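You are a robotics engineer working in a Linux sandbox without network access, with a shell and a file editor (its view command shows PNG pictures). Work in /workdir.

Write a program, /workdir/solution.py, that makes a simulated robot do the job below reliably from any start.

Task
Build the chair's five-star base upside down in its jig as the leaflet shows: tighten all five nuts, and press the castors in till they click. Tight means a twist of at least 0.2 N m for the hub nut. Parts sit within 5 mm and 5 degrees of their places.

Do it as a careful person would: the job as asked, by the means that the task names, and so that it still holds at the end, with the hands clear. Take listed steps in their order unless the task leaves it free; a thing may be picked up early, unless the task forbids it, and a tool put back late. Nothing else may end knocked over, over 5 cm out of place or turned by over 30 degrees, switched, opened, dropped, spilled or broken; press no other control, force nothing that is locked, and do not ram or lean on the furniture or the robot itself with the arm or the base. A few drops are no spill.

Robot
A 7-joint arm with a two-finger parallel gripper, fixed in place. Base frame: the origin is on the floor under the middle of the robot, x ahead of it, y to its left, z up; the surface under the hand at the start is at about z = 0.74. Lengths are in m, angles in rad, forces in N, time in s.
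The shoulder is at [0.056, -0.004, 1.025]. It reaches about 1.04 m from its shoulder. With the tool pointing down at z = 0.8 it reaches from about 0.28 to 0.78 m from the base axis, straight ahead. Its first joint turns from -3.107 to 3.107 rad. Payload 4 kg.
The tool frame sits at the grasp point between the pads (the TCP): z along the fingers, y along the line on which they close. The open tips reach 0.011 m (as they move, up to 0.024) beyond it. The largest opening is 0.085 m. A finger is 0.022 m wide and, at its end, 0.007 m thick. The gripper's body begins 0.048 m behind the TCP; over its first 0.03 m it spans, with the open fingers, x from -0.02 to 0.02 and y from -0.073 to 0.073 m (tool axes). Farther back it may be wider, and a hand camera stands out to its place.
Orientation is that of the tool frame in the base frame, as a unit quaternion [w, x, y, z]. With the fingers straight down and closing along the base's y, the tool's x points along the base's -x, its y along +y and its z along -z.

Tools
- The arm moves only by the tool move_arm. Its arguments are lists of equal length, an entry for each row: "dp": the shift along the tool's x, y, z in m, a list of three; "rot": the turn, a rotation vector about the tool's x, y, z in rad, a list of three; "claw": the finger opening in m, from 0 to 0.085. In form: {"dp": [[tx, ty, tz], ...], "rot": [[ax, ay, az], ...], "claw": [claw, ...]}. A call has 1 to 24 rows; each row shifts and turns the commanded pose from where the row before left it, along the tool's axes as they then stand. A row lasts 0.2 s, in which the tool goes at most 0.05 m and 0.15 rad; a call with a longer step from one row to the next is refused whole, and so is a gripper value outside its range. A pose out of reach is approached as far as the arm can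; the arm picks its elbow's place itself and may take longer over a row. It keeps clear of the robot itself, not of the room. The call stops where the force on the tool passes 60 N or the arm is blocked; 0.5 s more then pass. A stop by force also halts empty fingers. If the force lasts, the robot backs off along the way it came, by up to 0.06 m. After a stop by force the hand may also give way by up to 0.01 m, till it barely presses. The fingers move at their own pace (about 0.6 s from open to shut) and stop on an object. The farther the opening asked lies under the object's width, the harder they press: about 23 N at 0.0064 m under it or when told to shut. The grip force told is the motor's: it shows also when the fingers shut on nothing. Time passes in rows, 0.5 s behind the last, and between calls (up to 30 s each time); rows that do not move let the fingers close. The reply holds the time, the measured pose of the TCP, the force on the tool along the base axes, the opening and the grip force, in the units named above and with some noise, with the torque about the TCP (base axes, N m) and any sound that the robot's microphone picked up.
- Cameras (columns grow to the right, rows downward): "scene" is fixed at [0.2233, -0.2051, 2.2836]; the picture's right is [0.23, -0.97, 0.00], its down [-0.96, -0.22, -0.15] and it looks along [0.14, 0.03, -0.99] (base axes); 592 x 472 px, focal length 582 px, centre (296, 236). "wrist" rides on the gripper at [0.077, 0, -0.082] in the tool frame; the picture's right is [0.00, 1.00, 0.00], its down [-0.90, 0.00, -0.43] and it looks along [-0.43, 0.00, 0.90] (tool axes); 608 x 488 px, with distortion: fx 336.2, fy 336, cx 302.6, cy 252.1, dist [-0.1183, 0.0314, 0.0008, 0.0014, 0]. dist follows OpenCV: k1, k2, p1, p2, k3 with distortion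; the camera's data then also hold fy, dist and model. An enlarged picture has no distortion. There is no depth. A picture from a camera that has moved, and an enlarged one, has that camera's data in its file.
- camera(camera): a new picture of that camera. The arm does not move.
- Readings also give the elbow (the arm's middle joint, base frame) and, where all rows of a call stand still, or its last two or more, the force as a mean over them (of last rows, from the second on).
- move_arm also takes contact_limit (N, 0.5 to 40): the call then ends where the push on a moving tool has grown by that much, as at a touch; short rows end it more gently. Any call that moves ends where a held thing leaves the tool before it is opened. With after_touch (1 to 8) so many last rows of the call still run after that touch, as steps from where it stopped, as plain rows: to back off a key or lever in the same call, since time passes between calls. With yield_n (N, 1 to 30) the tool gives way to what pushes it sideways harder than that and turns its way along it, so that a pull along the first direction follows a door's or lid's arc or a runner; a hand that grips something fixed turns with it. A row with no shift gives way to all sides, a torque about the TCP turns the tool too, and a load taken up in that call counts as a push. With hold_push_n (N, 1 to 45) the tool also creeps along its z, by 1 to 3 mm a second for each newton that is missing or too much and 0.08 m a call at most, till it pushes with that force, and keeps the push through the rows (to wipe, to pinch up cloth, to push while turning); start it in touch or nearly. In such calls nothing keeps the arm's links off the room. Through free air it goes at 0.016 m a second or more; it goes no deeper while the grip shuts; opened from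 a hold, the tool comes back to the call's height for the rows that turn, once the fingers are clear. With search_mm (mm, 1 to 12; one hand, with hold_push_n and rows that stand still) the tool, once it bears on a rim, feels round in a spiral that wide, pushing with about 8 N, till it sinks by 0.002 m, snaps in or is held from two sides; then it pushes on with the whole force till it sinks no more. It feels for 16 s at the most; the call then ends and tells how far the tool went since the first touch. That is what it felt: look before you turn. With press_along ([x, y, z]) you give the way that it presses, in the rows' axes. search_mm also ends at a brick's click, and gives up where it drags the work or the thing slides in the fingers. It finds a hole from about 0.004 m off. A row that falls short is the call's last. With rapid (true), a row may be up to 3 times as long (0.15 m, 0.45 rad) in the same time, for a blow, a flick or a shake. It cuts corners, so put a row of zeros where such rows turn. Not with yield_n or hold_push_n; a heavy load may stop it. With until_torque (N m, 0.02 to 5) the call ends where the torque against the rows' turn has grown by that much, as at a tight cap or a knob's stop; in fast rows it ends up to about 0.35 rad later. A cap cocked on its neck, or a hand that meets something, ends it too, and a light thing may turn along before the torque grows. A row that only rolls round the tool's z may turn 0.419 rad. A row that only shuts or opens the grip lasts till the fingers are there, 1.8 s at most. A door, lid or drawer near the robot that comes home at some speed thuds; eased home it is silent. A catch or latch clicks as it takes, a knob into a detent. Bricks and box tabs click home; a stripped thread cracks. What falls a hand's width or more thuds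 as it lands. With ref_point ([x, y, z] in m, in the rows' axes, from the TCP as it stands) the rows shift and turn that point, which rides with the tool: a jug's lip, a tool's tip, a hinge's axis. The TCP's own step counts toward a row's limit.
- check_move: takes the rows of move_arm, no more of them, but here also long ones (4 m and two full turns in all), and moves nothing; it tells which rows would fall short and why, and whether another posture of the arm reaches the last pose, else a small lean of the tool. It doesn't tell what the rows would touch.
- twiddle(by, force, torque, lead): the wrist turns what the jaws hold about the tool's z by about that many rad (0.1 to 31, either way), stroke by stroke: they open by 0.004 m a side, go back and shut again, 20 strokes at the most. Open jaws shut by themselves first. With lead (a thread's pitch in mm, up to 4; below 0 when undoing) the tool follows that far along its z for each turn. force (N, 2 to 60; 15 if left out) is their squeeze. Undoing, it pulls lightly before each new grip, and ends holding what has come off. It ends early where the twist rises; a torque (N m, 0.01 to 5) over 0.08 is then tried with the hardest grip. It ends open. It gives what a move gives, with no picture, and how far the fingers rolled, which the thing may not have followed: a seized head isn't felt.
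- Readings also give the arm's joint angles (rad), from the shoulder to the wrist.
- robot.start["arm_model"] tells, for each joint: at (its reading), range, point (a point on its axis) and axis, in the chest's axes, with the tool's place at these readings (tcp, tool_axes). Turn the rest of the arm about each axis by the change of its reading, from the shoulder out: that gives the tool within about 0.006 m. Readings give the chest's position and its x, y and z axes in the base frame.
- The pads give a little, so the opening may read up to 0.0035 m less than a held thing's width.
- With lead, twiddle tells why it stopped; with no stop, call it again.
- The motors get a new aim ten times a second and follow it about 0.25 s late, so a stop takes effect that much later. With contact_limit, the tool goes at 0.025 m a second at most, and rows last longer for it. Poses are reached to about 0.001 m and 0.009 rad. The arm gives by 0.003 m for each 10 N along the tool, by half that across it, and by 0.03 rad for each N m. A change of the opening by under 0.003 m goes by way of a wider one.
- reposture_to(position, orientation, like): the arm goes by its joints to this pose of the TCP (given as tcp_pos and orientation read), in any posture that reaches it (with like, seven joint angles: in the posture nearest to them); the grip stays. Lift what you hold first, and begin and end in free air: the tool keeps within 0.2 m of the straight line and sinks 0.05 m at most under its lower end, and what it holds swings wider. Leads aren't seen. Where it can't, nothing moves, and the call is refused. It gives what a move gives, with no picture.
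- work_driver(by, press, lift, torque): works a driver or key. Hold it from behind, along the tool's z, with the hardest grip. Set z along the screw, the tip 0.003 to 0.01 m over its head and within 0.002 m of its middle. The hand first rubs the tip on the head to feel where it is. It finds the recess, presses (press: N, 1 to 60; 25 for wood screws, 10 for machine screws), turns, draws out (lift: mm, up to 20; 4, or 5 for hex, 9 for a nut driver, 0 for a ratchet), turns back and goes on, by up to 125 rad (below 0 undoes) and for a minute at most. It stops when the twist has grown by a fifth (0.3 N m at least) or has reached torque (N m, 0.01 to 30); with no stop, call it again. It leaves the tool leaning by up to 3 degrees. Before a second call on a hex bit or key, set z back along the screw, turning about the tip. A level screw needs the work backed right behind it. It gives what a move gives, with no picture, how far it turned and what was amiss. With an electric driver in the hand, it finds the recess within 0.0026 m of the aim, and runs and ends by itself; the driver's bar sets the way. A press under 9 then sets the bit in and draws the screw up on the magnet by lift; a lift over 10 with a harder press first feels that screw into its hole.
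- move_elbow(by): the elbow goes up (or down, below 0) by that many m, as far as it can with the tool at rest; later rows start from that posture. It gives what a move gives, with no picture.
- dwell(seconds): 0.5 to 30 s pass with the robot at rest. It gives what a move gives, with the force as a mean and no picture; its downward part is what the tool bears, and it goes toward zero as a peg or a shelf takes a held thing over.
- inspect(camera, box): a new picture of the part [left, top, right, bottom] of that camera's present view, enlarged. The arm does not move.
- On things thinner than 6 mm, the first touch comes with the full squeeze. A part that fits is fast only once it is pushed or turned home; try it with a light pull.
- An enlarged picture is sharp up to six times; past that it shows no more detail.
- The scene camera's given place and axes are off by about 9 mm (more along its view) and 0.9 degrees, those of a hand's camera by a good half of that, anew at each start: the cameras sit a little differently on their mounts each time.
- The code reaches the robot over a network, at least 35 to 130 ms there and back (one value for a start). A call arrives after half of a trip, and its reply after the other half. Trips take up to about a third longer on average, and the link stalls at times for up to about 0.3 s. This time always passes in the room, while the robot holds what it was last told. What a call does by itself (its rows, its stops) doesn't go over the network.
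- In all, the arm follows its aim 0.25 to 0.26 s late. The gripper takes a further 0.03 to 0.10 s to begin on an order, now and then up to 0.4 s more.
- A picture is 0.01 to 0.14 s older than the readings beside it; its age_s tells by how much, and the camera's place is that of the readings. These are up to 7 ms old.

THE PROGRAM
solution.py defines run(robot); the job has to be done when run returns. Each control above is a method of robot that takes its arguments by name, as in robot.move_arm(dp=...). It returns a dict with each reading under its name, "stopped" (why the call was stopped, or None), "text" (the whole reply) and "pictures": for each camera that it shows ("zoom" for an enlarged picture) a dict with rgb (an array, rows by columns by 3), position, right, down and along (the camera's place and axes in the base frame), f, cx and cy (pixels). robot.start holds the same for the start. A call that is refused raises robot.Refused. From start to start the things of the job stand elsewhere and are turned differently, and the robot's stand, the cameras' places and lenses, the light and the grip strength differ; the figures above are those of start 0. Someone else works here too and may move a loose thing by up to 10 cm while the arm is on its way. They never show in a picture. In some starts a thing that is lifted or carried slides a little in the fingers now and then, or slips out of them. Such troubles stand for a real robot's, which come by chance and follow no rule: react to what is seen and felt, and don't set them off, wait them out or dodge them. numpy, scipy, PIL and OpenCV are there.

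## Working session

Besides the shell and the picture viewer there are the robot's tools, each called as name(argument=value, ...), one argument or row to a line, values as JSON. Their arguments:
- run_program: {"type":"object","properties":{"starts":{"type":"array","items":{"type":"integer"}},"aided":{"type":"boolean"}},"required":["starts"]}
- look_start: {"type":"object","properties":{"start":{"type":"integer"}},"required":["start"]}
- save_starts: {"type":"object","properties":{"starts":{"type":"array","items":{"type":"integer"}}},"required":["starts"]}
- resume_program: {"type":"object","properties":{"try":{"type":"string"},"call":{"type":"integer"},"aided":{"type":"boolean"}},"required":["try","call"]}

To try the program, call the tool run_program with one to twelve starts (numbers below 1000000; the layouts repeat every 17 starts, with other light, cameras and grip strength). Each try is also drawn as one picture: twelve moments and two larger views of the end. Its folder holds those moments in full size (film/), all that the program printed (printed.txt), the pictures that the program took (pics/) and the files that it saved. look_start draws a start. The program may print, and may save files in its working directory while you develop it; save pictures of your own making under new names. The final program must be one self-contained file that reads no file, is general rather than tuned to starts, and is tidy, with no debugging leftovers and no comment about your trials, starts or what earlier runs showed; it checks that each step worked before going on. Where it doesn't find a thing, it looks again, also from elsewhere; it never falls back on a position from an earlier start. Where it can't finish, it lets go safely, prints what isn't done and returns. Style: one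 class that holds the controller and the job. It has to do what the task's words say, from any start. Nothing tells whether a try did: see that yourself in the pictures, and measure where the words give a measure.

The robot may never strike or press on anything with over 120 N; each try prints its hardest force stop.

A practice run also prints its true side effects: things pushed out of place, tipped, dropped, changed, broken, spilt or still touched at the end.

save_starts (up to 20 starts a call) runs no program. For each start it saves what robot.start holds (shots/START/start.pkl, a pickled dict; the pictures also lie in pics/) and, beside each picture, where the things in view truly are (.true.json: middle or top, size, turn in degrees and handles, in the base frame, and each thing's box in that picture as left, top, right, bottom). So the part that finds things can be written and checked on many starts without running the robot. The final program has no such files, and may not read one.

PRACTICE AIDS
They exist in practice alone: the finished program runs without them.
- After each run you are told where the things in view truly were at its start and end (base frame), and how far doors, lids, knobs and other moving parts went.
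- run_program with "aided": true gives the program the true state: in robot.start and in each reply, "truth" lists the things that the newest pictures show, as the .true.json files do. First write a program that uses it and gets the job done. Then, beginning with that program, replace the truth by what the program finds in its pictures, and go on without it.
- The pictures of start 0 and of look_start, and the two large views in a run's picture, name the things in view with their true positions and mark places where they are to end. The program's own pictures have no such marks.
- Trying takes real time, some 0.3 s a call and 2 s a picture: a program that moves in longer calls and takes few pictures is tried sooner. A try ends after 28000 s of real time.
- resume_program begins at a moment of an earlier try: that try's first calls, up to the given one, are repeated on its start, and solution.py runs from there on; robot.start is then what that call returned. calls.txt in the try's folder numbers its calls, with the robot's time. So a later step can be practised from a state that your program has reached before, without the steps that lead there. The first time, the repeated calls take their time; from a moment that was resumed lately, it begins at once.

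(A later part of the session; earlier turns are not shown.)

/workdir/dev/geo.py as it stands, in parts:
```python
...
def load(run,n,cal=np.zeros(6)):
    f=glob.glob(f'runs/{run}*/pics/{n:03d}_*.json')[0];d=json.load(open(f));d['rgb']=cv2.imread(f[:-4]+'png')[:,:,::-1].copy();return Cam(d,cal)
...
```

```bash
cd /workdir; cat src/e_find.py src/f_hand.py
```

```text
    # Finding

    def viewpoint(self, point, distance, heading, lean):
        """Tool pose from which the point shows at that distance, in the middle of the picture above the fingers."""
        attitude = hand_pose((0, 0, 0), heading, lean)
        return pose(point - placed(attitude @ self.camera_in_tool, distance * np.array([0, -0.24, 0.97]))) @ attitude

    def look_at(self, point, distance, heading=None, lean=0.2):
        """A view of the point from above, leaning more where it is far away."""
        heading = polar(point)[0] if heading is None else heading
        poses = [self.viewpoint(point, distance, heading, lean + more) for more in (0, 0.1, 0.2, 0.3, 0.4)]
        tool = next((tool for tool in poses if in_reach(tool)), poses[0])
        self.travel(raised(tool, max(0.0, self.clear_height(tool) - tool[2, 3])))
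        return self.picture()

    def survey(self):
        """Views of the whole work place, from other places each time."""
        self.set_claw(OPEN)
        shift, turn = ((0.0, -1.57), (-0.15, 1.57), (0.2, -1.2))[self.surveys % 3]
        self.surveys += 1
        bearings = np.linspace(-1.05, 0.95, 5) + shift
        if polar(self.tool[:3, 3])[0] > 0:
            bearings = bearings[::-1]
        return [self.look_at(around(bearing, 0.54, self.table), 0.49, bearing + turn) for bearing in bearings]

    @staticmethod
    def tints(view):
        """Red and blue against green, which shadows and exposure leave alone."""
        logs = np.log(cv2.GaussianBlur(view.image, (0, 0), 1.0) + 8)
        return logs[..., ::2] - logs[..., 1:2]

    def silhouette(self, view, model, frame):
        mask = np.zeros(view.image.shape[:2], np.uint8)
        for body in model.bodies:
            points = placed(inv(self.eye(view)) @ frame, body.edges[:, 0])
            points = points[points[:, 2] > 0.01]
            if len(points):
                cv2.fillConvexPoly(mask, cv2.convexHull(self.pixels(view, points).round().astype(np.int32)), 1)
        return cv2.dilate(mask, np.ones((5, 5), np.uint8)) > 0

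    def chart(self, views, colour, level):
        """Map of the work place at a height over the table: cell centres, where the colour shows, and what is seen."""
        grid = np.stack(np.meshgrid(np.arange(0.1, 1.05, CELL), np.arange(-0.95, 0.95, CELL), [self.table + level],
                                    indexing="ij"), -1)[:, :, 0]
        found, seen = np.zeros((2,) + grid.shape[:2], np.float32)
        for view in views:
            red, blue = np.moveaxis(self.tints(view) - self.table_tint, 2, 0)
            shows = {"table": (abs(red) < 0.13) & (abs(blue) < 0.05),
                     "grey": (red > 0.14) & (red < 0.5) & (blue > -0.12),
                     "wood": (red > 0.2) & (red - blue < 0.75) & (blue < -0.11),
                     "orange": red - blue > 0.75}[colour]
            for thing in self.built:
                if colour == thing.kind.colour:
                    shows &= ~self.silhouette(view, thing.kind.model, thing.frame)
            free = ~self.silhouette(view, view.hand, view.tool)
            spots = self.pixels(view, placed(inv(self.eye(view)), grid)).astype(np.float32)
            found += cv2.remap((shows & free).astype(np.float32), spots, None, cv2.INTER_LINEAR)
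            seen += cv2.remap(free.astype(np.float32), spots, None, cv2.INTER_LINEAR)
        area = tuple(slice(cells.min(), cells.max() + 1) for cells in np.nonzero(seen > 0.5))
        return grid[area], (found / np.maximum(seen, 0.5))[area], (seen > 0.5)[area]

    @staticmethod
    def footprint(model, frame, margin):
        """The model seen from above, as a square of cells about the frame's parent origin."""
        half = int((norm(placed(frame, model.corners)[:, :2], axis=1).max() + margin) / CELL) + 2
        mask = np.zeros((2 * half + 1,) * 2, np.uint8)
        for body in model.bodies:
            cells = (placed(frame, body.corners)[:, 1::-1] / CELL + half) * 16
            cv2.fillConvexPoly(mask, cv2.convexHull(cells.round().astype(np.int32)), 1, shift=4)
        return mask

    def outlines_found(self, kind, grid, colour):
        """Poses at which the kind's outline is filled with its colour and has little of it round about."""
        centred = pose(-kind.middle * (1, 1, 0)) @ kind.rest
        size = norm(placed(centred, kind.model.corners)[:, :2], axis=1).max()
        angles = np.linspace(0, 2 * np.pi / kind.fold, int(2 * np.pi / kind.fold * size / 0.008) + 1, endpoint=False)
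        masks = [self.footprint(kind.model, spin(angle) @ centred, 0.012) for angle in angles]
        best, which = np.zeros(colour.shape, np.float32), np.zeros(colour.shape, int)
        for k, mask in enumerate(masks):
            rim = cv2.dilate(mask, np.ones((7, 7), np.uint8)) - mask
            score = cv2.filter2D(colour, -1, mask / mask.sum() - rim / rim.sum(), borderType=cv2.BORDER_CONSTANT)
            which[score > best] = k
            best = np.maximum(best, score)
        best += self.chance.uniform(0, 1e-4, best.shape)
        peaks = np.argwhere((best > 0.38) & (best == ndimage.maximum_filter(best, 11)))
        peaks = [cell for cell in map(tuple, peaks) if self.on_desk(grid[cell]) and polar(grid[cell])[1] < 0.96]
        peaks = sorted(peaks, key=lambda cell: -best[cell])[:14]
        return [pose((*grid[cell][:2], self.table), angles[which[cell]] * UP) @ centred for cell in peaks]

    def on_desk(self, points, margin=0.0):
        """Whether these points all lie over the work table, that far from its edge."""
        origin, depth = self.desk
        cells = (np.atleast_2d(points)[:, :2] - origin) / CELL
        return ndimage.map_coordinates(depth, cells.T, order=0).min() > margin

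    def recognise(self, kind, guess, views, spread=0.01):
        """Pose and support of a thing lying near a guess, which may have it the wrong way round."""
        centre = pose(placed(guess, kind.middle))
        fits = [self.measure(kind.model, centre @ spin(2 * np.pi * k / kind.turns) @ inv(centre) @ guess, views,
                             (spread, spread, 0, 0, 0, kind.twist), centre) for k in range(kind.turns)]
        return max(fits, key=lambda fit: fit[1] + 0.03 * (fit is fits[0]))

    def spot(self, kind, views):
        """Finds the loose things of a kind in these views, in place of those that were known to lie there.

        Returns the places of what may be such a thing but needs a better view.
        """
        grid, colour, seen = self.chart(views, kind.colour, kind.level)
        for thing in [thing for thing in self.loose if thing.kind is kind]:
            cells = (placed(thing.frame, kind.model.corners)[:, :2] - grid[0, 0, :2]) / CELL
            if ndimage.map_coordinates(seen, cells.T, order=0).all():
                thing.frame, thing.support = self.recognise(kind, thing.frame, views, 0.005)
        self.loose = [thing for thing in self.loose if thing.support > 0.9 * thing.kind.support]
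        found, doubtful = [], []
        for guess in self.outlines_found(kind, grid, colour):
            if self.vacant(placed(guess, kind.middle)):
                frame, support = self.recognise(kind, guess, views)
                if support > kind.support:
                    found.append(SimpleNamespace(kind=kind, frame=frame, support=support))
                else:
                    doubtful.append(placed(guess, kind.middle))
        for thing in sorted(found, key=lambda one: -one.support):
            if self.missing(kind) and self.vacant(placed(thing.frame, kind.middle)):
                self.loose.append(thing)
        return doubtful

    def missing(self, kind):
        return kind.count - sum(thing.kind is kind for thing in self.loose + self.built)

    def vacant(self, point):
        """Whether no known part lies at this point."""
        for thing in self.loose + self.built[1:]:
            corners = placed(thing.frame, thing.kind.model.corners)[:, :2].astype(np.float32)
            if cv2.pointPolygonTest(cv2.convexHull(corners), point[:2].tolist(), False) >= 0:
                return False
        return True

    def take_stock(self, kinds, views):
        """Finds the things of these kinds, and looks closer at doubtful places while some are missing."""
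        doubts = [(kind, self.spot(kind, views)) for kind in kinds]
        for kind, points in doubts:
            for point in [point for point in points if self.vacant(point)][:3]:
                if self.missing(kind) and self.vacant(point):
                    self.spot(kind, [self.look_at(point, 0.3)])

    def find_jig(self):
        """Finds the table, the jig and, from views of it all round, how the camera really sits on the hand."""
        for _ in range(3):
            views = self.survey()
            tints = np.vstack([self.tints(view)[20:280:4, 150:450:4].reshape(-1, 2) for view in views[1:-1]])
            counts, *bins = np.histogram2d(*tints.T, bins=50, range=[(-1, 1)] * 2)
            common = np.unravel_index(ndimage.gaussian_filter(counts, 1).argmax(), counts.shape)
            common = np.array([bins[0][common[0]], bins[1][common[1]]]) + 0.02
            self.table_tint = np.median(tints[norm(tints - common, axis=1) < 0.1], axis=0)
            grid, colour, _ = self.chart(views, "table", 0.0)
            patches = ndimage.label(ndimage.binary_opening(colour > 0.3, iterations=2))[0]
            desk = np.pad(patches == np.argmax(np.bincount(patches.ravel())[1:]) + 1, 30)
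            desk = ndimage.binary_fill_holes(ndimage.binary_closing(desk, iterations=25))
            self.desk = grid[0, 0, :2] - 30 * CELL, ndimage.distance_transform_edt(desk) * CELL
            guesses = self.outlines_found(self.jig, *self.chart(views, "wood", self.jig.level)[:2])
            if guesses and self.calibrate(guesses[0], views):
                return views
        raise RuntimeError("the jig was not found")

    def calibrate(self, frame, views):
        centre = placed(frame, (0, 0, 0.012))
        bearing = polar(centre)[0]
        stations = [(0.34, 0.0, 0.4), (0.2, -2.4, 0.0), (0.17, -1.2, 0.3), (0.3, 0.6, -0.25), (0.17, 1.6, 0.0), (0.26, 2.6, 0.1)]
        close = [self.look_at(centre, distance, bearing + turn, lean) for distance, turn, lean in stations]
        spread = np.array([0.012, 0.012, 0.004, 0.03] + [0.008] * 3 + [0.015] * 3)
        for these, scale in ((views, 1.0), (views + close[:1], 0.7), (close, 0.7), (close, 0.4), (close, 0.3)):
            def change(values):
                return frame @ pose(values[:3], values[3] * UP), self.correction @ pose(values[4:7], values[7:])

            values, support = self.align(self.jig.model, these, change, spread * scale)
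            frame, self.correction = change(values)
        if support < 0.45:
            self.correction = np.eye(4)
            return False
        self.table = frame[2, 3]
        self.built = [SimpleNamespace(kind=self.jig, frame=frame, place=0)]
        return True

    # Handling

    def crowding(self, model, frame, things):
        """Cost of how near a model comes to these things; infinite where it touches one."""
        least = min((gap(model, frame, thing.kind.model, thing.frame) for thing in things
                     if norm(thing.frame[:2, 3] - frame[:2, 3]) < 0.45), default=1.0)
        return np.inf if least < 0.0005 else (100 * max(0.0, 0.003 - least)) ** 2

    def grasps(self, thing, hand):
        """Ways to take a thing, easiest first: cost, tool pose, and the grip once the thing has squared up to the pads."""
        kind, ways = thing.kind, []
        styles = list(product(np.linspace(-1.2, 1.2, 41), (1.0, 0.7, 0.35)))
        local = np.array([hand_pose((0, 0, 0), 0.0, lean) @ pose((bite * kind.bite - fingertip(kind.width)) * UP)
                          for lean, bite in styles])
        shallow = np.array([0.25 * (1 - bite) for _, bite in styles])
        for (point, line, cost), sign in product(kind.holds, (1, -1)):
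            across = sign * thing.frame[:3, :3] @ line
            if abs(across[2]) > 0.55:
                continue
            heading, slope = np.arctan2(-across[0], across[1]), np.arcsin(across[2])
            square = pose(placed(thing.frame, point), heading * UP) @ pose(turn=(slope, 0, 0))
            grips = inv(square @ local) @ thing.frame
            for side in np.unique(np.linspace(-1, 1, 11) * kind.side):
                tools = square @ pose(turn=(side, 0, 0)) @ local
                costs = cost + strain(tools) + shallow + side ** 2
                usable = np.isfinite(costs) & (self.lowest(hand, tools) > 0.0022)
                ways += [(costs[k], tools[k], grips[k], point) for k in np.nonzero(usable)[0]]
        return sorted(ways, key=lambda way: way[0])

    def lowest(self, model, frames):
        """Height over the table of a model's lowest point, for an array of its poses."""
        return (frames[:, 2, :3] @ model.corners.T).min(1) + frames[:, 2, 3] - self.table

    def landing(self, grip, hand, seats, things, limit=np.inf):
        """Cost and pose of the easiest of these seats for a thing in this grip, raised a little if the hand needs it."""
        tools = seats @ inv(grip)
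        lifts = np.maximum(0.0, 0.002 - self.lowest(hand, tools))
        tools[:, 2, 3] += lifts
        costs = np.where(lifts < 0.015, strain(tools) + 20 * lifts, np.inf)
        for k in np.argsort(costs)[:3]:
            cost = costs[k] + self.crowding(hand, tools[k], things) if costs[k] < limit else np.inf
            if cost < limit:
                return cost, tools[k] @ grip
        return np.inf, None

    def plan(self, thing, seats, aimed=True):
        """The easiest grasp that leaves room for the hand where the thing lies and at one of the seats, or None.

        For an aimed move, the camera has to see the thing's pins.
        """
        kind = thing.kind
        hand = self.hand(kind.opening, fingertip(kind.width))
        others = [other for other in self.loose + self.built if other is not thing]
        best, chosen = np.inf, None
        for cost, tool, grip, pinch in self.grasps(thing, hand):
            if cost >= best:
                break
            if aimed and placed(grip, kind.pins[0])[0] < kind.front:
                continue
            more, seat = self.landing(grip, hand, np.array(seats), others, best - cost)
            if seat is not None:
                cost += more + self.crowding(hand, tool, others + [thing])
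                if cost < best:
                    best, chosen = cost, SimpleNamespace(thing=thing, tool=tool, grip=grip, pinch=pinch, seat=seat)
        return chosen

    def nudge(self, target, still=0):
        """One small step to the target's height and most of the way to the rest of it, since small moves overshoot."""
        shift = (target[:3, 3] - self.tool[:3, 3]) * (0.65, 0.65, 1.0)
        return self.straight(pose(shift) @ self.tool @ pose(turn=0.65 * rotation(inv(self.tool) @ target)), still=still)

    def settle(self, target, pins):
        """Nudges the tool until the pins, given in its axes, stand where they would at the target."""
        for tolerance in np.linspace(0.0003, 0.0008, 14):
            error = placed(target, pins) - placed(self.tool, pins)
            askew = norm(rotation(inv(self.tool) @ target))
            if norm(error * (1, 1, 0.4), axis=1).max() < tolerance and askew < 25 * tolerance:
                break
            self.nudge(target)

    def approach(self, plan):
        """Goes above the thing and measures it from close by. Tells whether the plan still holds."""
        thing, kind = plan.thing, plan.thing.kind
        self.set_claw(kind.opening)
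        self.travel(raised(plan.tool, 0.075))
        frame, thing.support = self.recognise(kind, thing.frame, [self.picture()], 0.008)
        self.note("pick", kind, frame, thing.frame, thing.support)
        if thing.support < 0.85 * kind.support:
            self.loose = [other for other in self.loose if other is not thing]
            raise RuntimeError(f"the {kind.name} is no longer where it was seen")
        before, plan.tool, thing.frame = plan.tool, frame @ inv(thing.frame) @ plan.tool, frame
        return norm((plan.tool - before)[:3, 3]) < 0.003 and norm(rotation(inv(before) @ plan.tool)) < 0.15

    def pick(self, plan):
        """Takes the thing from just above it and lifts it clear."""
        thing, kind, tool = plan.thing, plan.thing.kind, plan.tool
        self.straight(raised(tool, 0.06))
        if self.straight(raised(tool, 0.001), contact_limit=4):
            raise RuntimeError(f"the fingers met something above the {kind.name}")
        self.settle(tool, [(0, 0, 0)])
        self.set_claw(0.0)
        self.follow([], still=2)
        if abs(self.width - kind.width) > 0.004:
            raise RuntimeError(f"the fingers closed to {self.width:.3f} m and not on the {kind.name}")
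        offset = (inv(self.tool) @ tool)[:3, 3] * (1, 0, 1)
        self.held = SimpleNamespace(kind=kind, grip=pose(offset) @ plan.grip, pinch=plan.pinch, origin=thing.frame)
        self.loose = [other for other in self.loose if other is not thing]
        self.straight(self.within_reach(raised(self.tool, 0.03)), step=0.008)

    def check_grip(self, view):
        """Measures how the held thing sits in the fingers, where it may have slid or swung."""
        held, kind = self.held, self.held.kind
        pivot = pose(placed(held.grip, held.pinch))
        turn = 0.04 if kind.fold == 1 else 0.08
        grip, support = self.measure(kind.model, view.tool @ held.grip, [view],
                                     (0.003, 0.001, 0.0006, 0.01, 0.04, turn), view.tool @ pivot)
        needed = support + 0.1
        for swing in (0.0, -0.2, 0.2):
            guess = view.tool @ pivot @ pose(turn=(0, swing, 0)) @ inv(pivot) @ held.grip
            wide = self.measure(kind.model, guess, [view], (0.012, 0.0015, 0.01, 0.03, 0.13, turn), view.tool @ pivot)
            if wide[1] > needed:
                (grip, support), needed = wide, wide[1]
        self.note("grip", kind, inv(view.tool) @ grip, held.grip, support)
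        if support < 0.5 * kind.support:
            raise RuntimeError(f"the {kind.name} can't be made out in the fingers")
        held.grip = inv(view.tool) @ grip

    def holding(self, frame):
        """Tool pose that brings the held thing to this pose."""
        return frame @ inv(self.held.grip)

    def lead_in(self, seat):
        """Lowers the held part into the mouth of its close fit in small steps. Tells whether it went in."""
        kind = self.held.kind
        above = self.holding(raised(seat, kind.entry + 0.002))
        self.straight(above, step=0.01)
        self.settle(above, placed(self.held.grip, kind.pins))
        free = self.weigh()
        for depth in np.linspace(-0.0005, 0.0045, 5):
            self.nudge(self.holding(raised(seat, kind.entry - depth)), still=5)
            self.note("lead", kind, self.tool @ self.held.grip, seat, self.force[2] - free)
            if self.force[2] - free > kind.feel:
                return False
        if kind is self.leg:
            self.check_grip(self.picture())
        return (self.tool @ self.held.grip)[2, 3] < seat[2, 3] + kind.entry - 0.002

    def let_go(self, opening):
        """Opens the fingers and draws them up clear."""
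        self.held = None
        self.set_claw(opening)
        self.straight(self.within_reach(raised(self.tool, 0.04)), step=0.015)

    def free_places(self, kind, point):
        """Places on the table where a thing of this kind may rest, the nearest to the point first."""
        spots = [around(bearing, distance, self.table)
                 for bearing, distance in product(np.arange(-1.3, 1.3, 0.07), np.arange(0.32, 0.68, 0.04))]
        for spot in sorted(spots, key=lambda spot: norm(spot - point)):
            frames = [pose(spot, angle * UP) @ pose(-kind.middle * (1, 1, 0))
                      for angle in np.linspace(0, 2 * np.pi, 12, endpoint=False)]
            frames = [frame for frame in frames if self.on_desk(placed(frame, kind.model.corners), 0.03)
                      and all(gap(kind.model, frame, thing.kind.model, thing.frame) >= 0.02
                              for thing in self.loose + self.built)]
            if frames:
                yield frames

    def put_down(self):
        """Sets the held thing down on a free part of the table; a castor goes back where it was."""
        kind, frame = self.held.kind, self.held.origin
        if kind is not self.castor:
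            for frames in self.free_places(kind, self.tool[:3, 3]):
                best = min(frames, key=lambda one: strain(self.holding(one)))
                if strain(self.holding(best)) < np.inf:
                    frame = best
                    break
        try:
            self.travel(self.holding(raised(frame, 0.04)))
            self.straight(self.holding(frame), step=0.003, contact_limit=4)
        finally:
            if self.held:
                self.loose.append(SimpleNamespace(kind=kind, frame=frame, support=1.0))
                self.let_go(kind.opening)
```

```bash
cd /workdir; cat src/g_job.py; cat dev/build.py dev/r2.py dev/r4.py dev/off.py
```

```text
    # The job

    def mounted(self, kind, place=0):
        return next((thing for thing in self.built if thing.kind is kind and thing.place == place), None)

    def seat(self, kind, place):
        """Where a part belongs, and the thing that it is fitted to. A nut's seat is the start of the thread."""
        jig, hub = self.mounted(self.jig), self.mounted(self.hub)
        if kind is self.hub:
            return raised(jig.frame, 0.012), jig
        if kind is self.plate:
            return raised(hub.frame, 0.04), hub
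        if kind is self.castor:
            leg = self.mounted(self.leg, place)
            return leg.frame @ pose((LEG_LENGTH, 0, 0.0165)), leg
        stud = hub.frame @ spin(place * FIFTH) @ pose((STUD_CIRCLE, 0, 0))
        if kind is self.nut:
            return raised(stud, 0.046 + THREAD), hub
        way = placed(jig.frame @ spin(place * FIFTH), (STUD_CIRCLE + LEG_LENGTH, 0, 0)) - stud[:3, 3]
        return pose(stud[:3, 3] + 0.008 * UP, np.arctan2(way[1], way[0]) * UP), hub

    def others(self, thing):
        return [(other.kind.model, other.frame) for other in self.built[1:] if other is not thing]

    def refresh(self, base, views, cover=()):
        """Measures again a mounted thing that has some play in its seat."""
        if base.kind is not self.jig:
            frame, support = self.measure(base.kind.model, base.frame, views, (0.002, 0.002, 0, 0, 0, 0.015),
                                          pose(placed(base.frame, base.kind.middle)), self.others(base) + list(cover))
            self.note("base", base.kind, frame, base.frame, support)
            if support > 0.6 * base.kind.support:
                base.frame = frame

    def fetch(self, kind, seat):
        """Takes a part of this kind with a grip that suits the seat. Returns how it is turned there."""
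        if not any(thing.kind is kind for thing in self.loose):
            self.take_stock([kind], self.survey())
        seats = [seat @ spin(2 * np.pi * k / kind.fold) for k in range(kind.fold)]
        for _ in range(4):
            things = sorted((thing for thing in self.loose if thing.kind is kind),
                            key=lambda thing: -polar(placed(thing.frame, kind.middle))[1])
            plan = next(filter(None, (self.plan(thing, seats) for thing in things)), None)
            if plan is None:
                break
            if self.approach(plan):
                self.pick(plan)
                return inv(seat) @ plan.seat
        raise RuntimeError(f"no {kind.name} was found where the hand can take it")

    def insert(self, place, turn):
        """Carries the held part over its seat, aims by the camera and lowers it in. Returns the seat."""
        kind = self.held.kind
        seat, base = self.seat(kind, place)
        self.travel(self.holding(raised(seat @ turn, kind.entry + 0.02)))
        for offset in 0.0012 * np.array([(0, 0), (0, 0), (-1, 0), (1, 0), (0, 1), (0, -1), (-2, 0), (2, 0)]):
            view = self.picture()
            self.check_grip(view)
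            self.refresh(base, [view], [(kind.model, view.tool @ self.held.grip)])
            seat = self.seat(kind, place)[0] @ turn
            if kind is self.nut:
                seat = seat @ spin(yaw(self.tool @ self.held.grip) - yaw(seat))
            if not in_reach(self.holding(seat)):
                break
            if self.lead_in(seat @ pose((*offset, 0))):
                return seat
            self.straight(raised(self.tool, 0.02), step=0.01)
        raise RuntimeError(f"the {kind.name} did not go in")

    def lower(self, seat):
        """Lowers the held part until its seat bears it."""
        kind = self.held.kind
        self.straight(self.holding(raised(seat, 0.002)), step=0.004, contact_limit=5)
        self.nudge(self.holding(raised(seat, -0.0003)), still=3)
        self.note("low", kind, self.tool @ self.held.grip, seat, self.force[2])

    def click(self, seat):
        """Presses the held castor down in small steps until it snaps in."""
        self.heard = ""
        self.straight(self.holding(raised(seat, 0.006)), step=0.003, contact_limit=12)
        for _ in range(12):
            self.note("click", self.castor, self.tool @ self.held.grip, seat, self.force[2])
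            if "snap" in self.heard or "click" in self.heard:
                return True
            if self.force[2] > 17:
                break
            self.follow([raised(self.tool, -0.0012)], still=2)
        return False

    def tighten(self, place):
        """Runs a nut down its stud and tightens it. Tells whether the twist rose as asked."""
        seat = self.seat(self.nut, place)[0]
        tool = hand_pose(raised(seat, 0.003 + fingertip(self.nut.width))[:3, 3], yaw(self.tool))
        self.straight(tool, step=0.01)
        self.settle(tool, [(0, 0, 0)])
        rolled = 0.0
        for _ in range(5):
            reply = self.read(self.robot.twiddle(by=min(31.0, 52 - rolled), lead=PITCH_MM, torque=0.27))
            self.claw = self.width
            rolled += reply["fingers rolled"]
            self.note("twiddle", self.nut, self.tool, seat, (rolled, reply["stopped"]))
            if reply["stopped"] or rolled > 50:
                break
        return "torque" in (reply["stopped"] or "")

    def review(self, thing):
        """Looks at a mounted part from two sides. Tells whether it sits in its place."""
        kind = thing.kind
        seat, base = self.seat(kind, thing.place)
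        if kind is self.nut:
            seat = raised(seat, -THREAD)
        centre = placed(seat, kind.middle)
        size = norm(kind.model.corners - kind.middle, axis=1).max()
        turns = (1.5, -1.5) if self.roll > 0 else (-1.5, 1.5)
        views = [self.look_at((centre + seat[:3, 3]) / 2, 0.17 + size, polar(centre)[0] + turn, -0.05) for turn in turns]
        self.refresh(base, views)
        frame, support = self.measure(kind.model, seat, views, (0.004, 0.004, 0.005, 0.06, 0.06, kind.twist),
                                      pose(centre), self.others(thing))
        self.note("review", kind, frame, seat, support)
        thing.frame = frame
        rise = placed(frame, kind.model.corners)[:, 2] - placed(seat, kind.model.corners)[:, 2]
        if support < 0.7 * kind.support or norm(placed(frame, kind.middle) - centre) > 0.0035 or rise.max() > 0.003:
            return False
        thing.frame = pose((*frame[:2, 3], seat[2, 3]), yaw(frame) * UP)
        return True

    def mount(self, kind, place):
        turn = self.fetch(kind, self.seat(kind, place)[0])
        seat = self.insert(place, turn)
        done = True
        if kind is self.castor:
            done = self.click(seat)
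        else:
            self.lower(seat)
        thing = SimpleNamespace(kind=kind, frame=seat, place=place)
        self.built.append(thing)
        if kind is self.nut:
            self.held = None
            self.set_claw(kind.opening)
            done = self.tighten(place)
        self.let_go(kind.opening)
        if not (self.review(thing) and done):
            thing.frame = seat
            raise RuntimeError(f"the {kind.name} is not home")

    def recover(self, kind):
        """Frees the hand after a failed step and looks at what lies about now."""
        if self.held:
            self.put_down()
        else:
            self.let_go(kind.opening)
        self.set_claw(OPEN)
        self.take_stock(self.kinds, self.survey())

    def work(self):
        self.take_stock(self.kinds, self.find_jig())
        jig = self.mounted(self.jig)
        arms = sorted(range(5), key=lambda k: -polar(placed(jig.frame @ spin(k * FIFTH), (0.27, 0, 0)))[1])
        steps = [(self.hub, 0), *((self.leg, k) for k in arms), (self.plate, 0),
                 *((self.nut, k) for k in (0, 2, 4, 1, 3)), *((self.castor, k) for k in arms)]
        for kind, place in steps:
            for attempt in range(4):
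                try:
                    if attempt:
                        self.recover(kind)
                    self.mount(kind, place)
                    break
                except RuntimeError as trouble:
                    print(f"{kind.name} {place + 1}: {trouble}")
            else:
                print("giving up")
                return
        self.travel(raised(self.tool, 0.1))

import glob
def source(extra=''):
    parts=['a_head','c_class','d_move','b_see','e_find','f_hand','g_job']
    import os
    return ''.join(open(f'src/{p}.py').read() for p in parts if os.path.exists(f'src/{p}.py')).rstrip()+'\n'+extra
#MAIN
import sys
open('solution.py','w').write(source(''.join('\n\n'+open(f).read() for f in sys.argv[1:])))
import pickle, zlib
_LOG=open('log.txt','w')
def _log(*a):
    print(*a,file=_LOG);_LOG.flush()
def _note(self,tag,kind,a,b,val):
    d=inv(b)@a if tag!='grip' else a@inv(b)
    if tag=='grip':
        t=(placed(a,kind.pins[0] if kind.fold==1 else (0,0,0))-placed(b,kind.pins[0] if kind.fold==1 else (0,0,0)))
    else: t=a[:3,3]-b[:3,3]
    _log(f"{self.robot.t:7.1f} #{self.robot.n} {tag:7s} {kind.name:6s} d {np.round(t*1000,1)} r {np.round(rotation(d),3)} {np.round(float(val),2) if not isinstance(val,tuple) else val} w {self.width:.4f}")
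    self.log.append(dict(tag=tag,kind=kind.name,a=a,b=b,pic=len(self.pics)-1))
ChairBase.note=_note
class _Count:
    def __init__(s,r): s.r=r;s.n=0;s.t=0;s.Refused=r.Refused;s.start=r.start;s.truth=None;s.drop=None;s.b=None
    def __getattr__(s,k):
        f=getattr(s.r,k)
        def g(**kw):
            s.n+=1;dropped=False
            if k=='move_arm' and s.drop is not None and s.b.held and s.b.carrying:
                n=len(kw['dp'])
                if s.drop<n:
                    m=min(n,s.drop+2)
                    kw=dict(dp=kw['dp'][:m],rot=kw['rot'][:m],claw=[c if i<s.drop else min(.085,s.b.held.kind.width+.012) for i,c in enumerate(kw['claw'][:m])]);s.drop=None;dropped=True
                else: s.drop-=n
            r=f(**kw);s.t=r.get('t',s.t);s.truth=r.get('truth')
            if dropped: r=dict(r,stopped='the held thing left the tool (injected)')
            if r.get('heard') or (r.get('stopped') and k!='twiddle'): _log(f"{s.t:7.1f} #{s.n}   {k}: heard {r.get('heard')} stopped {r.get('stopped')} F {r.get('force')} at {r.get('tcp_pos')} q {r.get('joint angles')}")
            return r
        return g
def _setup(robot):
    np.set_printoptions(precision=4,suppress=True,linewidth=200)
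    b=ChairBase(_Count(robot));b.robot.b=b;b.log=[];b.pics=[];b.truths=[];b.events=[];b.carrying=False;pic=b.picture
    def picture():
        v=pic();b.pics.append((b.tool,b.width,b.robot.n));b.truths.append(b.robot.truth);return v
    b.picture=picture
    stock=b.take_stock
    def take_stock(kinds,views):
        stock(kinds,views)
        for k in kinds:
            if any(t.kind is k for t in b.loose) or b.missing(k): _log('   ',k.name,b.missing(k),[(*placed(t.frame,k.middle)[:2].round(3).tolist(),round(float(yaw(t.frame)),2),round(float(t.support),2)) for t in b.loose if t.kind is k])
    b.take_stock=take_stock
    trav=b.travel
    def travel(target):
        b.carrying=True
        try: trav(target)
        finally: b.carrying=False
    b.travel=travel
    return b
def _things(l): return [(t.kind.name,t.frame.copy(),getattr(t,'place',None)) for t in l]
def _save(b):
    pickle.dump(dict(log=[p[:2] for p in b.pics],calls=[p[2] for p in b.pics],notes=b.log,cal=b.correction,jig=b.built[0].frame if b.built else None,tint=b.table_tint,cam=b.camera_in_tool,desk=b.desk,truths=b.truths,events=b.events),open('state.pkl','wb'))
def _hash(robot): return zlib.crc32(robot.start['pictures']['wrist']['rgb'].tobytes())
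def _after_slip(b,kind,grip,t0):
    at=placed(b.tool@grip,kind.middle);frame=b.tool@grip;first=len(b.pics)
    print(f"{b.robot.t:.0f} slip {kind.name} {b.robot.t-t0:.1f}s after lift at {at.round(3)}")
    b.picture()
    b.set_claw(OPEN)
    p=np.r_[at[:2],b.table+.02]
    for turn,lean in ((0,.1),(1.6,0),(-1.6,0)):
        b.look_at(p,.3,polar(p)[0]+turn,lean)
    b.events.append(dict(kind=kind.name,frame=frame,pics=(first,len(b.pics)),built=_things(b.built),loose=_things(b.loose)))
def run(robot):
    b=_setup(robot)
    try:
        b.take_stock(b.kinds,b.find_jig())
        jig=b.mounted(b.jig)
        arms=sorted(range(5),key=lambda k:-polar(placed(jig.frame@spin(k*FIFTH),(0.27,0,0)))[1])
        steps=[(b.hub,0),*((b.leg,k) for k in arms),(b.plate,0),*((b.nut,k) for k in (0,2,4,1,3)),*((b.castor,k) for k in arms)]
        last={}
        pick=b.pick
        def pk(plan):
            last['grip']=plan.grip;last['t']=b.robot.t
            try: pick(plan)
            finally: last['t']=b.robot.t
        b.pick=pk
        for kind,place in steps:
            if kind is b.castor and not b.mounted(b.leg,place): continue
            if kind is b.nut and not b.mounted(b.plate): continue
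            for attempt in range(3):
                try:
                    if attempt: b.recover(kind)
                    b.mount(kind,place);break
                except RuntimeError as e:
                    print(f"{b.robot.t:.0f} #{b.robot.n} {kind.name} {place}: {e}");_log(f"{kind.name} {place}: {e}")
                    if 'slipped' in str(e): _after_slip(b,kind,last['grip'],last['t'])
                    if 'not home' in str(e) or 'hand can' in str(e): break
            if not b.mounted(b.hub): return
        b.travel(raised(b.tool,.1));print('end',b.robot.t)
    finally: _save(b)
"""offline harness: loads pieces of the program with a fake robot"""
import sys,glob,json,pickle,os,time
sys.path.insert(0,'dev')
from mont import mont
import numpy as np,cv2
np.set_printoptions(precision=4,suppress=True,linewidth=200)
if os.path.exists('src/c_class.py'):
    exec(open('dev/build.py').read().split('#MAIN')[0]);exec(compile(source(),'solution','exec'))
else:
    exec(open('src/a_head.py').read()+'class ChairBase:\n'+open('src/b_see.py').read())
MOUNT=np.eye(4)
_s=pickle.load(open('shots/0/start.pkl','rb'))
def campose(d):
    m=pose(d['position']);m[:3,:3]=Rotation.from_matrix(np.array([d['right'],d['down'],d['along']]).T).as_matrix();return m
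def toolpose(r):
    w,x,y,z=r['orientation'];return pose(r['tcp_pos'],Rotation.from_quat([x,y,z,w]).as_rotvec())
MOUNT=inv(toolpose(_s))@campose(_s['pictures']['wrist'])
class Fake:
    def camera(s,camera): return {'pictures':{'wrist':s.d}}
def blank(cal=None):
    b=ChairBase.__new__(ChairBase);b.robot=Fake();b.chance=np.random.default_rng(0);b.correction=np.eye(4)
    if cal is not None: b.correction=pose(cal[3:6],cal[:3])
    return b
def view_of(b,d,width=.085,mount=None):
    b.robot.d=d;b.tool=campose(d)@inv(MOUNT if mount is None else mount);b.width=width;v=b.picture();v.rgb=d['rgb'];return v
def pic(run,n):
    f=glob.glob(f'runs/{run}*/pics/{n:03d}_*.json')[0];d=json.load(open(f));d['rgb']=cv2.imread(f[:-4]+'png')[:,:,::-1].copy();return d
def draw(b,v,items,cover=(),zoom=1):
    im=cv2.resize(np.ascontiguousarray(v.rgb[:,:,::-1]),None,fx=zoom,fy=zoom,interpolation=cv2.INTER_CUBIC)
    for k,(m,T) in enumerate(items):
        e=b.outline(m,T,v,cover)
        for u in b.pixels(v,placed(inv(b.eye(v))@T,e[:,0])): cv2.circle(im,tuple((((u+.5)*zoom-.5)*16).round().astype(int)),12,[(0,0,255),(255,0,255),(0,255,255),(255,0,0)][k%4],-1,cv2.LINE_AA,4)
    return im
def show(T): return np.r_[T[:3,3],rotation(T@spin(-yaw(T)))[:2],yaw(T)]
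def replay(run):
    st=pickle.load(open(f'runs/{run}/state.pkl','rb'));b=blank();b.correction=st['cal'];b.table_tint=st['tint'];b.table=st['jig'][2,3];b.camera_in_tool=st['cam']
    b.jig,*b.kinds=part_kinds();b.hub,b.leg,b.plate,b.nut,b.castor=b.kinds;b.desk=st.get('desk');b.note=lambda *a:None
    b.built=[SimpleNamespace(kind=b.jig,frame=st['jig'],place=0)];b.loose=[];b.held=None
    fs=[f for f in sorted(glob.glob(f'runs/{run}/pics/*.json'),key=lambda f:int(os.path.basename(f).split('_')[0])) if '/000_' not in f and 'true' not in f and 'scene' not in f];V=[]
    for f,(tool,w) in zip(fs,st['log']):
        d=json.load(open(f));d['rgb']=cv2.imread(f[:-4]+'png')[:,:,::-1].copy();b.robot.d=d;b.tool=tool;b.width=w;v=b.picture();v.rgb=d['rgb'];V.append(v)
    return b,V,st
```

```bash
cd /workdir; cat dev/ev.py dev/mont.py dev/kin.py; grep -h "castor [0-9] \[" runs/020_start*/log.txt | head -30; python3 - <<'E'
import json,glob
for s in (0,2,6):
    for f in glob.glob(f'shots/{s}/pics/*scene*.true.json'):
        d=json.load(open(f))
        d=d if isinstance(d,list) else d.get('things',d)
        for t in d:
            if 'rack' in t['name'] or 'castor' in t['name'] or 'tray' in t['name'] or 'leaf' in t['name']: print(s,{k:v for k,v in t.items() if k!='box'})
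E
python3 dev/ev.py castor 020_start2 020_start4 020_start5 020_start6 020_start7 020_start8
```

```text
exec(open('dev/off.py').read())
ims=[]
for run in sys.argv[2:]:
    b,V,st=replay(run)
    for e in st['events']:
        if e['kind'] not in sys.argv[1]: continue
        a,c=e['pics']
        for i in range(a,c):
            im=np.ascontiguousarray(V[i].rgb[:,:,::-1]);cv2.putText(im,f'{run[4:]} {i}',(5,25),0,1,(0,0,255),2);ims.append(im)
        print(run,e['kind'],e['frame'][:3,3].round(3),a)
        for t in st['truths'][a+1] or []:
            if e['kind'] in t['name'] and (t['tilt']>6 or e['kind']!='castor'): print('    ',t)
cv2.imwrite('dev/v.png',mont(ims,4,.62))
import pickle,cv2,numpy as np,sys
def mont(ims,cols,scale=1):
    ims=[cv2.resize(i,None,fx=scale,fy=scale,interpolation=cv2.INTER_AREA) for i in ims]
    h=max(i.shape[0] for i in ims);w=max(i.shape[1] for i in ims)
    rows=(len(ims)+cols-1)//cols
    out=np.zeros((rows*h,cols*w,3),np.uint8)
    for k,i in enumerate(ims):
        out[(k//cols)*h:(k//cols)*h+i.shape[0],(k%cols)*w:(k%cols)*w+i.shape[1]]=i
    return out
if __name__=='__main__':
    for cam in('scene','wrist'):
        ims=[]
        for s in range(17):
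            d=pickle.load(open(f'shots/{s}/start.pkl','rb'))
            im=d['pictures'][cam]['rgb'][:,:,::-1].copy()
            cv2.putText(im,str(s),(5,25),0,1,(0,0,255),2)
            ims.append(im)
            if cam=='scene': print(s,d['tcp_pos'],d['orientation'],d['joint angles'],d['chest position'],d['pictures']['scene']['position'],d['pictures']['scene']['f'],d['pictures']['wrist']['f'],d['pictures']['wrist']['rgb'].shape,d['pictures']['scene']['rgb'].shape)
        cv2.imwrite(f'dev/{cam}_a.png',mont(ims[:9],3,0.9))
        cv2.imwrite(f'dev/{cam}_b.png',mont(ims[9:],3,0.9))
import numpy as np
from scipy.spatial.transform import Rotation
def turn(v): return Rotation.from_rotvec(v).as_matrix()
def rot_z(a):
    c,s=np.cos(a),np.sin(a);return np.array([[c,-s,0],[s,c,0],[0,0,1.]])
def rot_y(a):
    c,s=np.cos(a),np.sin(a);return np.array([[c,0,s],[0,1.,0],[-s,0,c]])
def hand(heading,lean=0.): return rot_z(heading)@rot_y(-lean)@np.diag([1.,-1,-1])
def wrap(a): return (a+np.pi)%(2*np.pi)-np.pi
class Arm:
    def __init__(s,start):
        m=start['arm_model'];chest=np.array(start['chest position'])
        s.at=np.array(m['at']);s.low,s.high=np.array(m['range']).T
        s.points=np.array(m['point'])+chest;s.axes=np.array(m['axis']);s.axes/=np.linalg.norm(s.axes,axis=1)[:,None]
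        s.tcp=np.array(m['tcp'])+chest;s.R0=Rotation.from_matrix(np.array(m['tool_axes']).T).as_matrix()
        s.K=np.array([np.cross(np.eye(3),a) for a in s.axes]);s.K2=s.K@s.K
    def fk(s,q):
        d=(q-s.at)[:,None,None];r=np.eye(3)+np.sin(d)*s.K+(1-np.cos(d))*s.K2
        R=np.eye(3);t=np.zeros(3);A=np.zeros((7,3));P=np.zeros((7,3))
        for i in range(7):
            A[i]=R@s.axes[i];P[i]=R@s.points[i]+t;R=R@r[i];t=P[i]-R@s.points[i]
        return R@s.tcp+t,R@s.R0,A,P
if __name__=='__main__':
    import pickle
    np.set_printoptions(precision=4,suppress=True)
    for k in(0,4,15):
        a=Arm(pickle.load(open(f'shots/{k}/start.pkl','rb')))
        p,R,A,P=a.fk(np.zeros(7));print(p,R,A,P,a.low,a.high,sep='\n') if k==0 else print(p,P[1],P[5])
    for q4 in(.035,.2,.3,.4,.5,2.3,2.4,2.45,2.53):
        p,R,A,P=a.fk(np.array([0,.5,0,q4,0,1,0]));print(q4,np.linalg.norm(P[5]-[.06,0,1.0247]),np.linalg.norm(p-P[5]))
S=np.array([.06,0,1.0247]);L1,L2,L3=.4207,.3144,.3095
def ik(p,R,q3=0.,flip=False):
    w=p-L3*R[:,2]-S;c4=(w@w-L1*L1-L2*L2)/(2*L1*L2)
    if abs(c4)>1: return None
    q4=np.arccos(c4);a=L2*np.sin(q4)*np.cos(q3);b=-L2*np.sin(q4)*np.sin(q3);c=L1+L2*c4;rho=np.hypot(w[0],w[1])
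    if abs(b)>=rho: return None
    q1=np.arctan2(w[1],w[0])-np.arcsin(b/rho);q2=np.arctan2(np.sqrt(rho*rho-b*b),w[2])-np.arctan2(a,c)
    M=(rot_z(q1)@rot_y(q2)@rot_z(-q3)@rot_y(q4)).T@R@rot_z(np.pi)
    sg=-1 if flip else 1
    q6=sg*np.arccos(np.clip(M[2,2],-1,1));q5=-np.arctan2(sg*M[1,2],sg*M[0,2]);q7=np.arctan2(sg*M[2,1],-sg*M[2,0])
    return np.array([q1,q2,q3,q4,q5,q6,q7])
def tip_of(w):
    y=.037-(.0854-w)/2;return .011+np.sqrt(.0575**2-y*y)-.044
def hand_points(w):
    y0=w/2;t=tip_of(w);pts=[]
    def slab(hx,a,b,n):
        for u in np.linspace(0,1,n):
            y,z=np.array(a)*(1-u)+np.array(b)*u
            for x in np.linspace(-hx,hx,5): pts.extend([[x,y,z],[x,-y,z]])
    slab(.011,(y0,t),(y0,t-.0375),8);slab(.011,(y0+.007,t),(y0+.013,t-.033),8)
    slab(.0135,(y0+.013,t-.033),(y0+.031,t-.048),6);slab(.0135,(y0+.031,t-.048),(.07,-.085),8)
    slab(.0195,(y0+.003,t-.040),(y0+.014,t-.044),3);slab(.0195,(y0+.003,t-.040),(.01,-.07),8);slab(.0195,(y0+.014,t-.044),(.02,-.08),8)
    for z in(-.078,-.1,-.13):
        for a in np.arange(0,6.28,.3): pts.append([.04*np.cos(a),.04*np.sin(a),z])
    return np.array(pts)
    castor 0 [(0.327, -0.445, -0.0, 0.84), (0.327, -0.523, 0.09, 0.82), (0.327, -0.606, -0.09, 0.78), (0.326, -0.367, -0.08, 0.76), (0.327, -0.685, -0.0, 0.72)]
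    castor 0 [(0.327, -0.446, 0.01, 0.69), (0.327, -0.525, 0.09, 0.74), (0.327, -0.607, -0.09, 0.78), (0.326, -0.368, -0.08, 0.63), (0.327, -0.686, -0.0, 0.83)]
    castor 0 [(0.328, -0.446, 0.0, 0.78), (0.328, -0.525, 0.09, 0.71), (0.328, -0.607, -0.09, 0.72), (0.327, -0.367, -0.09, 0.81), (0.328, -0.686, 0.0, 0.75)]
    castor 0 [(0.328, -0.406, -0.08, 0.74), (0.328, -0.485, 0.0, 0.74), (0.328, -0.166, -0.09, 0.68), (0.328, -0.323, 0.1, 0.67), (0.328, -0.245, 0.01, 0.64)]
    castor 0 [(0.328, -0.406, -0.08, 0.7), (0.328, -0.485, -0.0, 0.64), (0.328, -0.166, -0.09, 0.61), (0.328, -0.323, 0.09, 0.71), (0.328, -0.244, -0.01, 0.67)]
    castor 0 [(0.328, -0.406, -0.08, 0.68), (0.328, -0.485, 0.01, 0.66), (0.328, -0.166, -0.08, 0.66), (0.328, -0.323, 0.09, 0.68), (0.328, -0.245, -0.01, 0.67)]
    castor 0 [(0.328, -0.406, -0.08, 0.75), (0.328, -0.484, 0.0, 0.74), (0.328, -0.166, -0.09, 0.69), (0.328, -0.323, 0.1, 0.67), (0.327, -0.245, 0.01, 0.63)]
    castor 1 []
    castor 1 []
    castor 0 [(0.327, -0.446, -0.0, 0.86), (0.327, -0.525, 0.09, 0.81), (0.327, -0.607, -0.1, 0.78), (0.328, -0.367, -0.09, 0.71), (0.325, -0.687, 0.05, 0.62)]
    castor 0 [(0.328, -0.446, -0.0, 0.73), (0.327, -0.525, 0.08, 0.81), (0.327, -0.367, -0.1, 0.78), (0.338, -0.608, 3.05, 0.8)]
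    castor 1 [(0.327, -0.446, -0.0, 0.87), (0.327, -0.525, 0.09, 0.82), (0.327, -0.367, -0.09, 0.75)]
    castor 0 [(0.327, -0.608, -0.1, 0.79)]
    castor 0 [(0.327, -0.406, -0.09, 0.83), (0.327, -0.484, 0.0, 0.77), (0.327, -0.323, 0.09, 0.77), (0.327, -0.166, -0.09, 0.7), (0.326, -0.245, 0.01, 0.7)]
    castor 0 [(0.327, -0.405, -0.09, 0.77), (0.327, -0.484, -0.01, 0.72), (0.327, -0.323, 0.09, 0.79), (0.327, -0.166, -0.09, 0.68), (0.327, -0.244, -0.01, 0.72)]
    castor 1 [(0.327, -0.323, 0.09, 0.72), (0.328, -0.165, -0.09, 0.72), (0.327, -0.245, 0.01, 0.77)]
    castor 0 [(0.327, -0.166, -0.09, 0.72), (0.326, -0.244, 0.01, 0.71), (0.848, 0.281, -3.08, 0.63), (0.9, 0.29, -3.07, 0.62)]
    castor 0 [(0.326, -0.445, -0.01, 0.84), (0.326, -0.523, 0.09, 0.75), (0.326, -0.606, -0.09, 0.74), (0.326, -0.366, -0.09, 0.71), (0.326, -0.685, -0.0, 0.69)]
    castor 0 [(0.326, -0.444, 0.0, 0.73), (0.327, -0.523, 0.09, 0.64), (0.327, -0.606, -0.09, 0.68), (0.326, -0.366, -0.09, 0.73), (0.327, -0.684, -0.0, 0.69)]
    castor 0 [(0.327, -0.444, -0.0, 0.7), (0.327, -0.523, 0.1, 0.7), (0.327, -0.606, -0.09, 0.68), (0.327, -0.366, -0.08, 0.75), (0.327, -0.684, -0.0, 0.69)]
    castor 0 [(0.327, -0.366, -0.08, 0.75), (0.253, -0.757, 0.28, 0.56)]
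    castor 1 [(0.326, -0.366, -0.09, 0.77)]
    castor 1 []
    castor 0 [(0.327, -0.507, -0.1, 0.89), (0.327, -0.425, 0.09, 0.84), (0.326, -0.586, -0.01, 0.8), (0.327, -0.268, -0.1, 0.78), (0.327, -0.346, -0.01, 0.73)]
    castor 0 [(0.327, -0.507, -0.08, 0.76), (0.327, -0.424, 0.09, 0.78), (0.326, -0.585, -0.01, 0.76), (0.327, -0.267, -0.09, 0.83), (0.327, -0.346, -0.0, 0.8)]
    castor 0 [(0.327, -0.507, -0.09, 0.77), (0.327, -0.425, 0.1, 0.81), (0.327, -0.267, -0.09, 0.76), (0.327, -0.346, -0.0, 0.78), (0.852, -0.192, 3.11, 0.8)]
    castor 0 [(0.327, -0.522, 0.08, 0.82), (0.327, -0.444, -0.01, 0.8), (0.327, -0.605, -0.1, 0.76), (0.328, -0.364, -0.08, 0.7), (0.325, -0.684, 0.06, 0.58)]
    castor 1 [(0.327, -0.522, 0.09, 0.66), (0.327, -0.444, 0.0, 0.75), (0.327, -0.605, -0.09, 0.69), (0.328, -0.365, -0.1, 0.78)]
    castor 0 [(0.86, -0.259, -3.05, 0.66)]
    castor 0 [(0.327, -0.446, 0.0, 0.69), (0.327, -0.525, 0.09, 0.76), (0.327, -0.608, -0.09, 0.81), (0.328, -0.367, -0.08, 0.77), (0.327, -0.686, -0.0, 0.8)]
0 {'name': 'twin castor', 'centre': [0.33, -0.367, 0.791], 'size': [0.054, 0.052, 0.088], 'yaw': -5.0, 'tilt': 3, 'foot_top_z': [0.745, 0.836]}
0 {'name': 'twin castor', 'centre': [0.33, -0.445, 0.791], 'size': [0.054, 0.052, 0.088], 'yaw': 0.0, 'tilt': 3, 'foot_top_z': [0.745, 0.836]}
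0 {'name': 'twin castor', 'centre': [0.33, -0.523, 0.791], 'size': [0.054, 0.052, 0.088], 'yaw': 5.0, 'tilt': 3, 'foot_top_z': [0.745, 0.836]}
0 {'name': 'twin castor', 'centre': [0.33, -0.607, 0.791], 'size': [0.054, 0.052, 0.088], 'yaw': -5.0, 'tilt': 3, 'foot_top_z': [0.745, 0.836]}
2 {'name': 'twin castor', 'centre': [0.33, -0.167, 0.791], 'size': [0.054, 0.052, 0.088], 'yaw': -5.0, 'tilt': 3, 'foot_top_z': [0.745, 0.836]}
2 {'name': 'twin castor', 'centre': [0.33, -0.245, 0.791], 'size': [0.054, 0.052, 0.088], 'yaw': 0.0, 'tilt': 3, 'foot_top_z': [0.745, 0.836]}
2 {'name': 'twin castor', 'centre': [0.33, -0.323, 0.791], 'size': [0.054, 0.052, 0.088], 'yaw': 5.0, 'tilt': 3, 'foot_top_z': [0.745, 0.836]}
2 {'name': 'twin castor', 'centre': [0.33, -0.407, 0.791], 'size': [0.054, 0.052, 0.088], 'yaw': -5.0, 'tilt': 3, 'foot_top_z': [0.745, 0.836]}
6 {'name': 'twin castor', 'centre': [0.33, -0.267, 0.791], 'size': [0.054, 0.052, 0.088], 'yaw': -5.0, 'tilt': 3, 'foot_top_z': [0.745, 0.836]}
6 {'name': 'twin castor', 'centre': [0.33, -0.345, 0.791], 'size': [0.054, 0.052, 0.088], 'yaw': 0.0, 'tilt': 3, 'foot_top_z': [0.745, 0.836]}
6 {'name': 'twin castor', 'centre': [0.33, -0.423, 0.791], 'size': [0.054, 0.052, 0.088], 'yaw': 5.0, 'tilt': 3, 'foot_top_z': [0.745, 0.836]}
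6 {'name': 'twin castor', 'centre': [0.33, -0.507, 0.791], 'size': [0.054, 0.052, 0.088], 'yaw': -5.0, 'tilt': 3, 'foot_top_z': [0.745, 0.836]}
020_start2 castor [ 0.33  -0.095  0.872] 117
     {'name': 'twin castor', 'centre': [0.322, -0.041, 0.766], 'size': [0.054, 0.052, 0.088], 'yaw': 35.0, 'tilt': 90, 'foot_top_z': [0.74, 0.792]}
020_start4 castor [ 0.647 -0.279  0.854] 80
     {'name': 'twin castor', 'centre': [0.531, -0.273, 0.755], 'size': [0.054, 0.052, 0.088], 'yaw': -168.0, 'tilt': 55, 'foot_top_z': [0.708, 0.803]}
020_start4 castor [ 0.768 -0.136  0.853] 93
     {'name': 'twin castor', 'centre': [0.69, -0.248, 0.766], 'size': [0.054, 0.052, 0.088], 'yaw': -81.0, 'tilt': 98, 'foot_top_z': [0.733, 0.798]}
     {'name': 'twin castor', 'centre': [0.531, -0.273, 0.755], 'size': [0.054, 0.052, 0.088], 'yaw': -168.0, 'tilt': 55, 'foot_top_z': [0.708, 0.803]}
020_start5 castor [ 0.405 -0.358  0.884] 104
     {'name': 'twin castor', 'centre': [0.451, -0.499, 0.755], 'size': [0.054, 0.052, 0.088], 'yaw': 143.0, 'tilt': 55, 'foot_top_z': [0.708, 0.803]}
020_start6 castor [ 0.518 -0.417  0.853] 78
020_start7 castor [ 0.332 -0.656  0.856] 70
```

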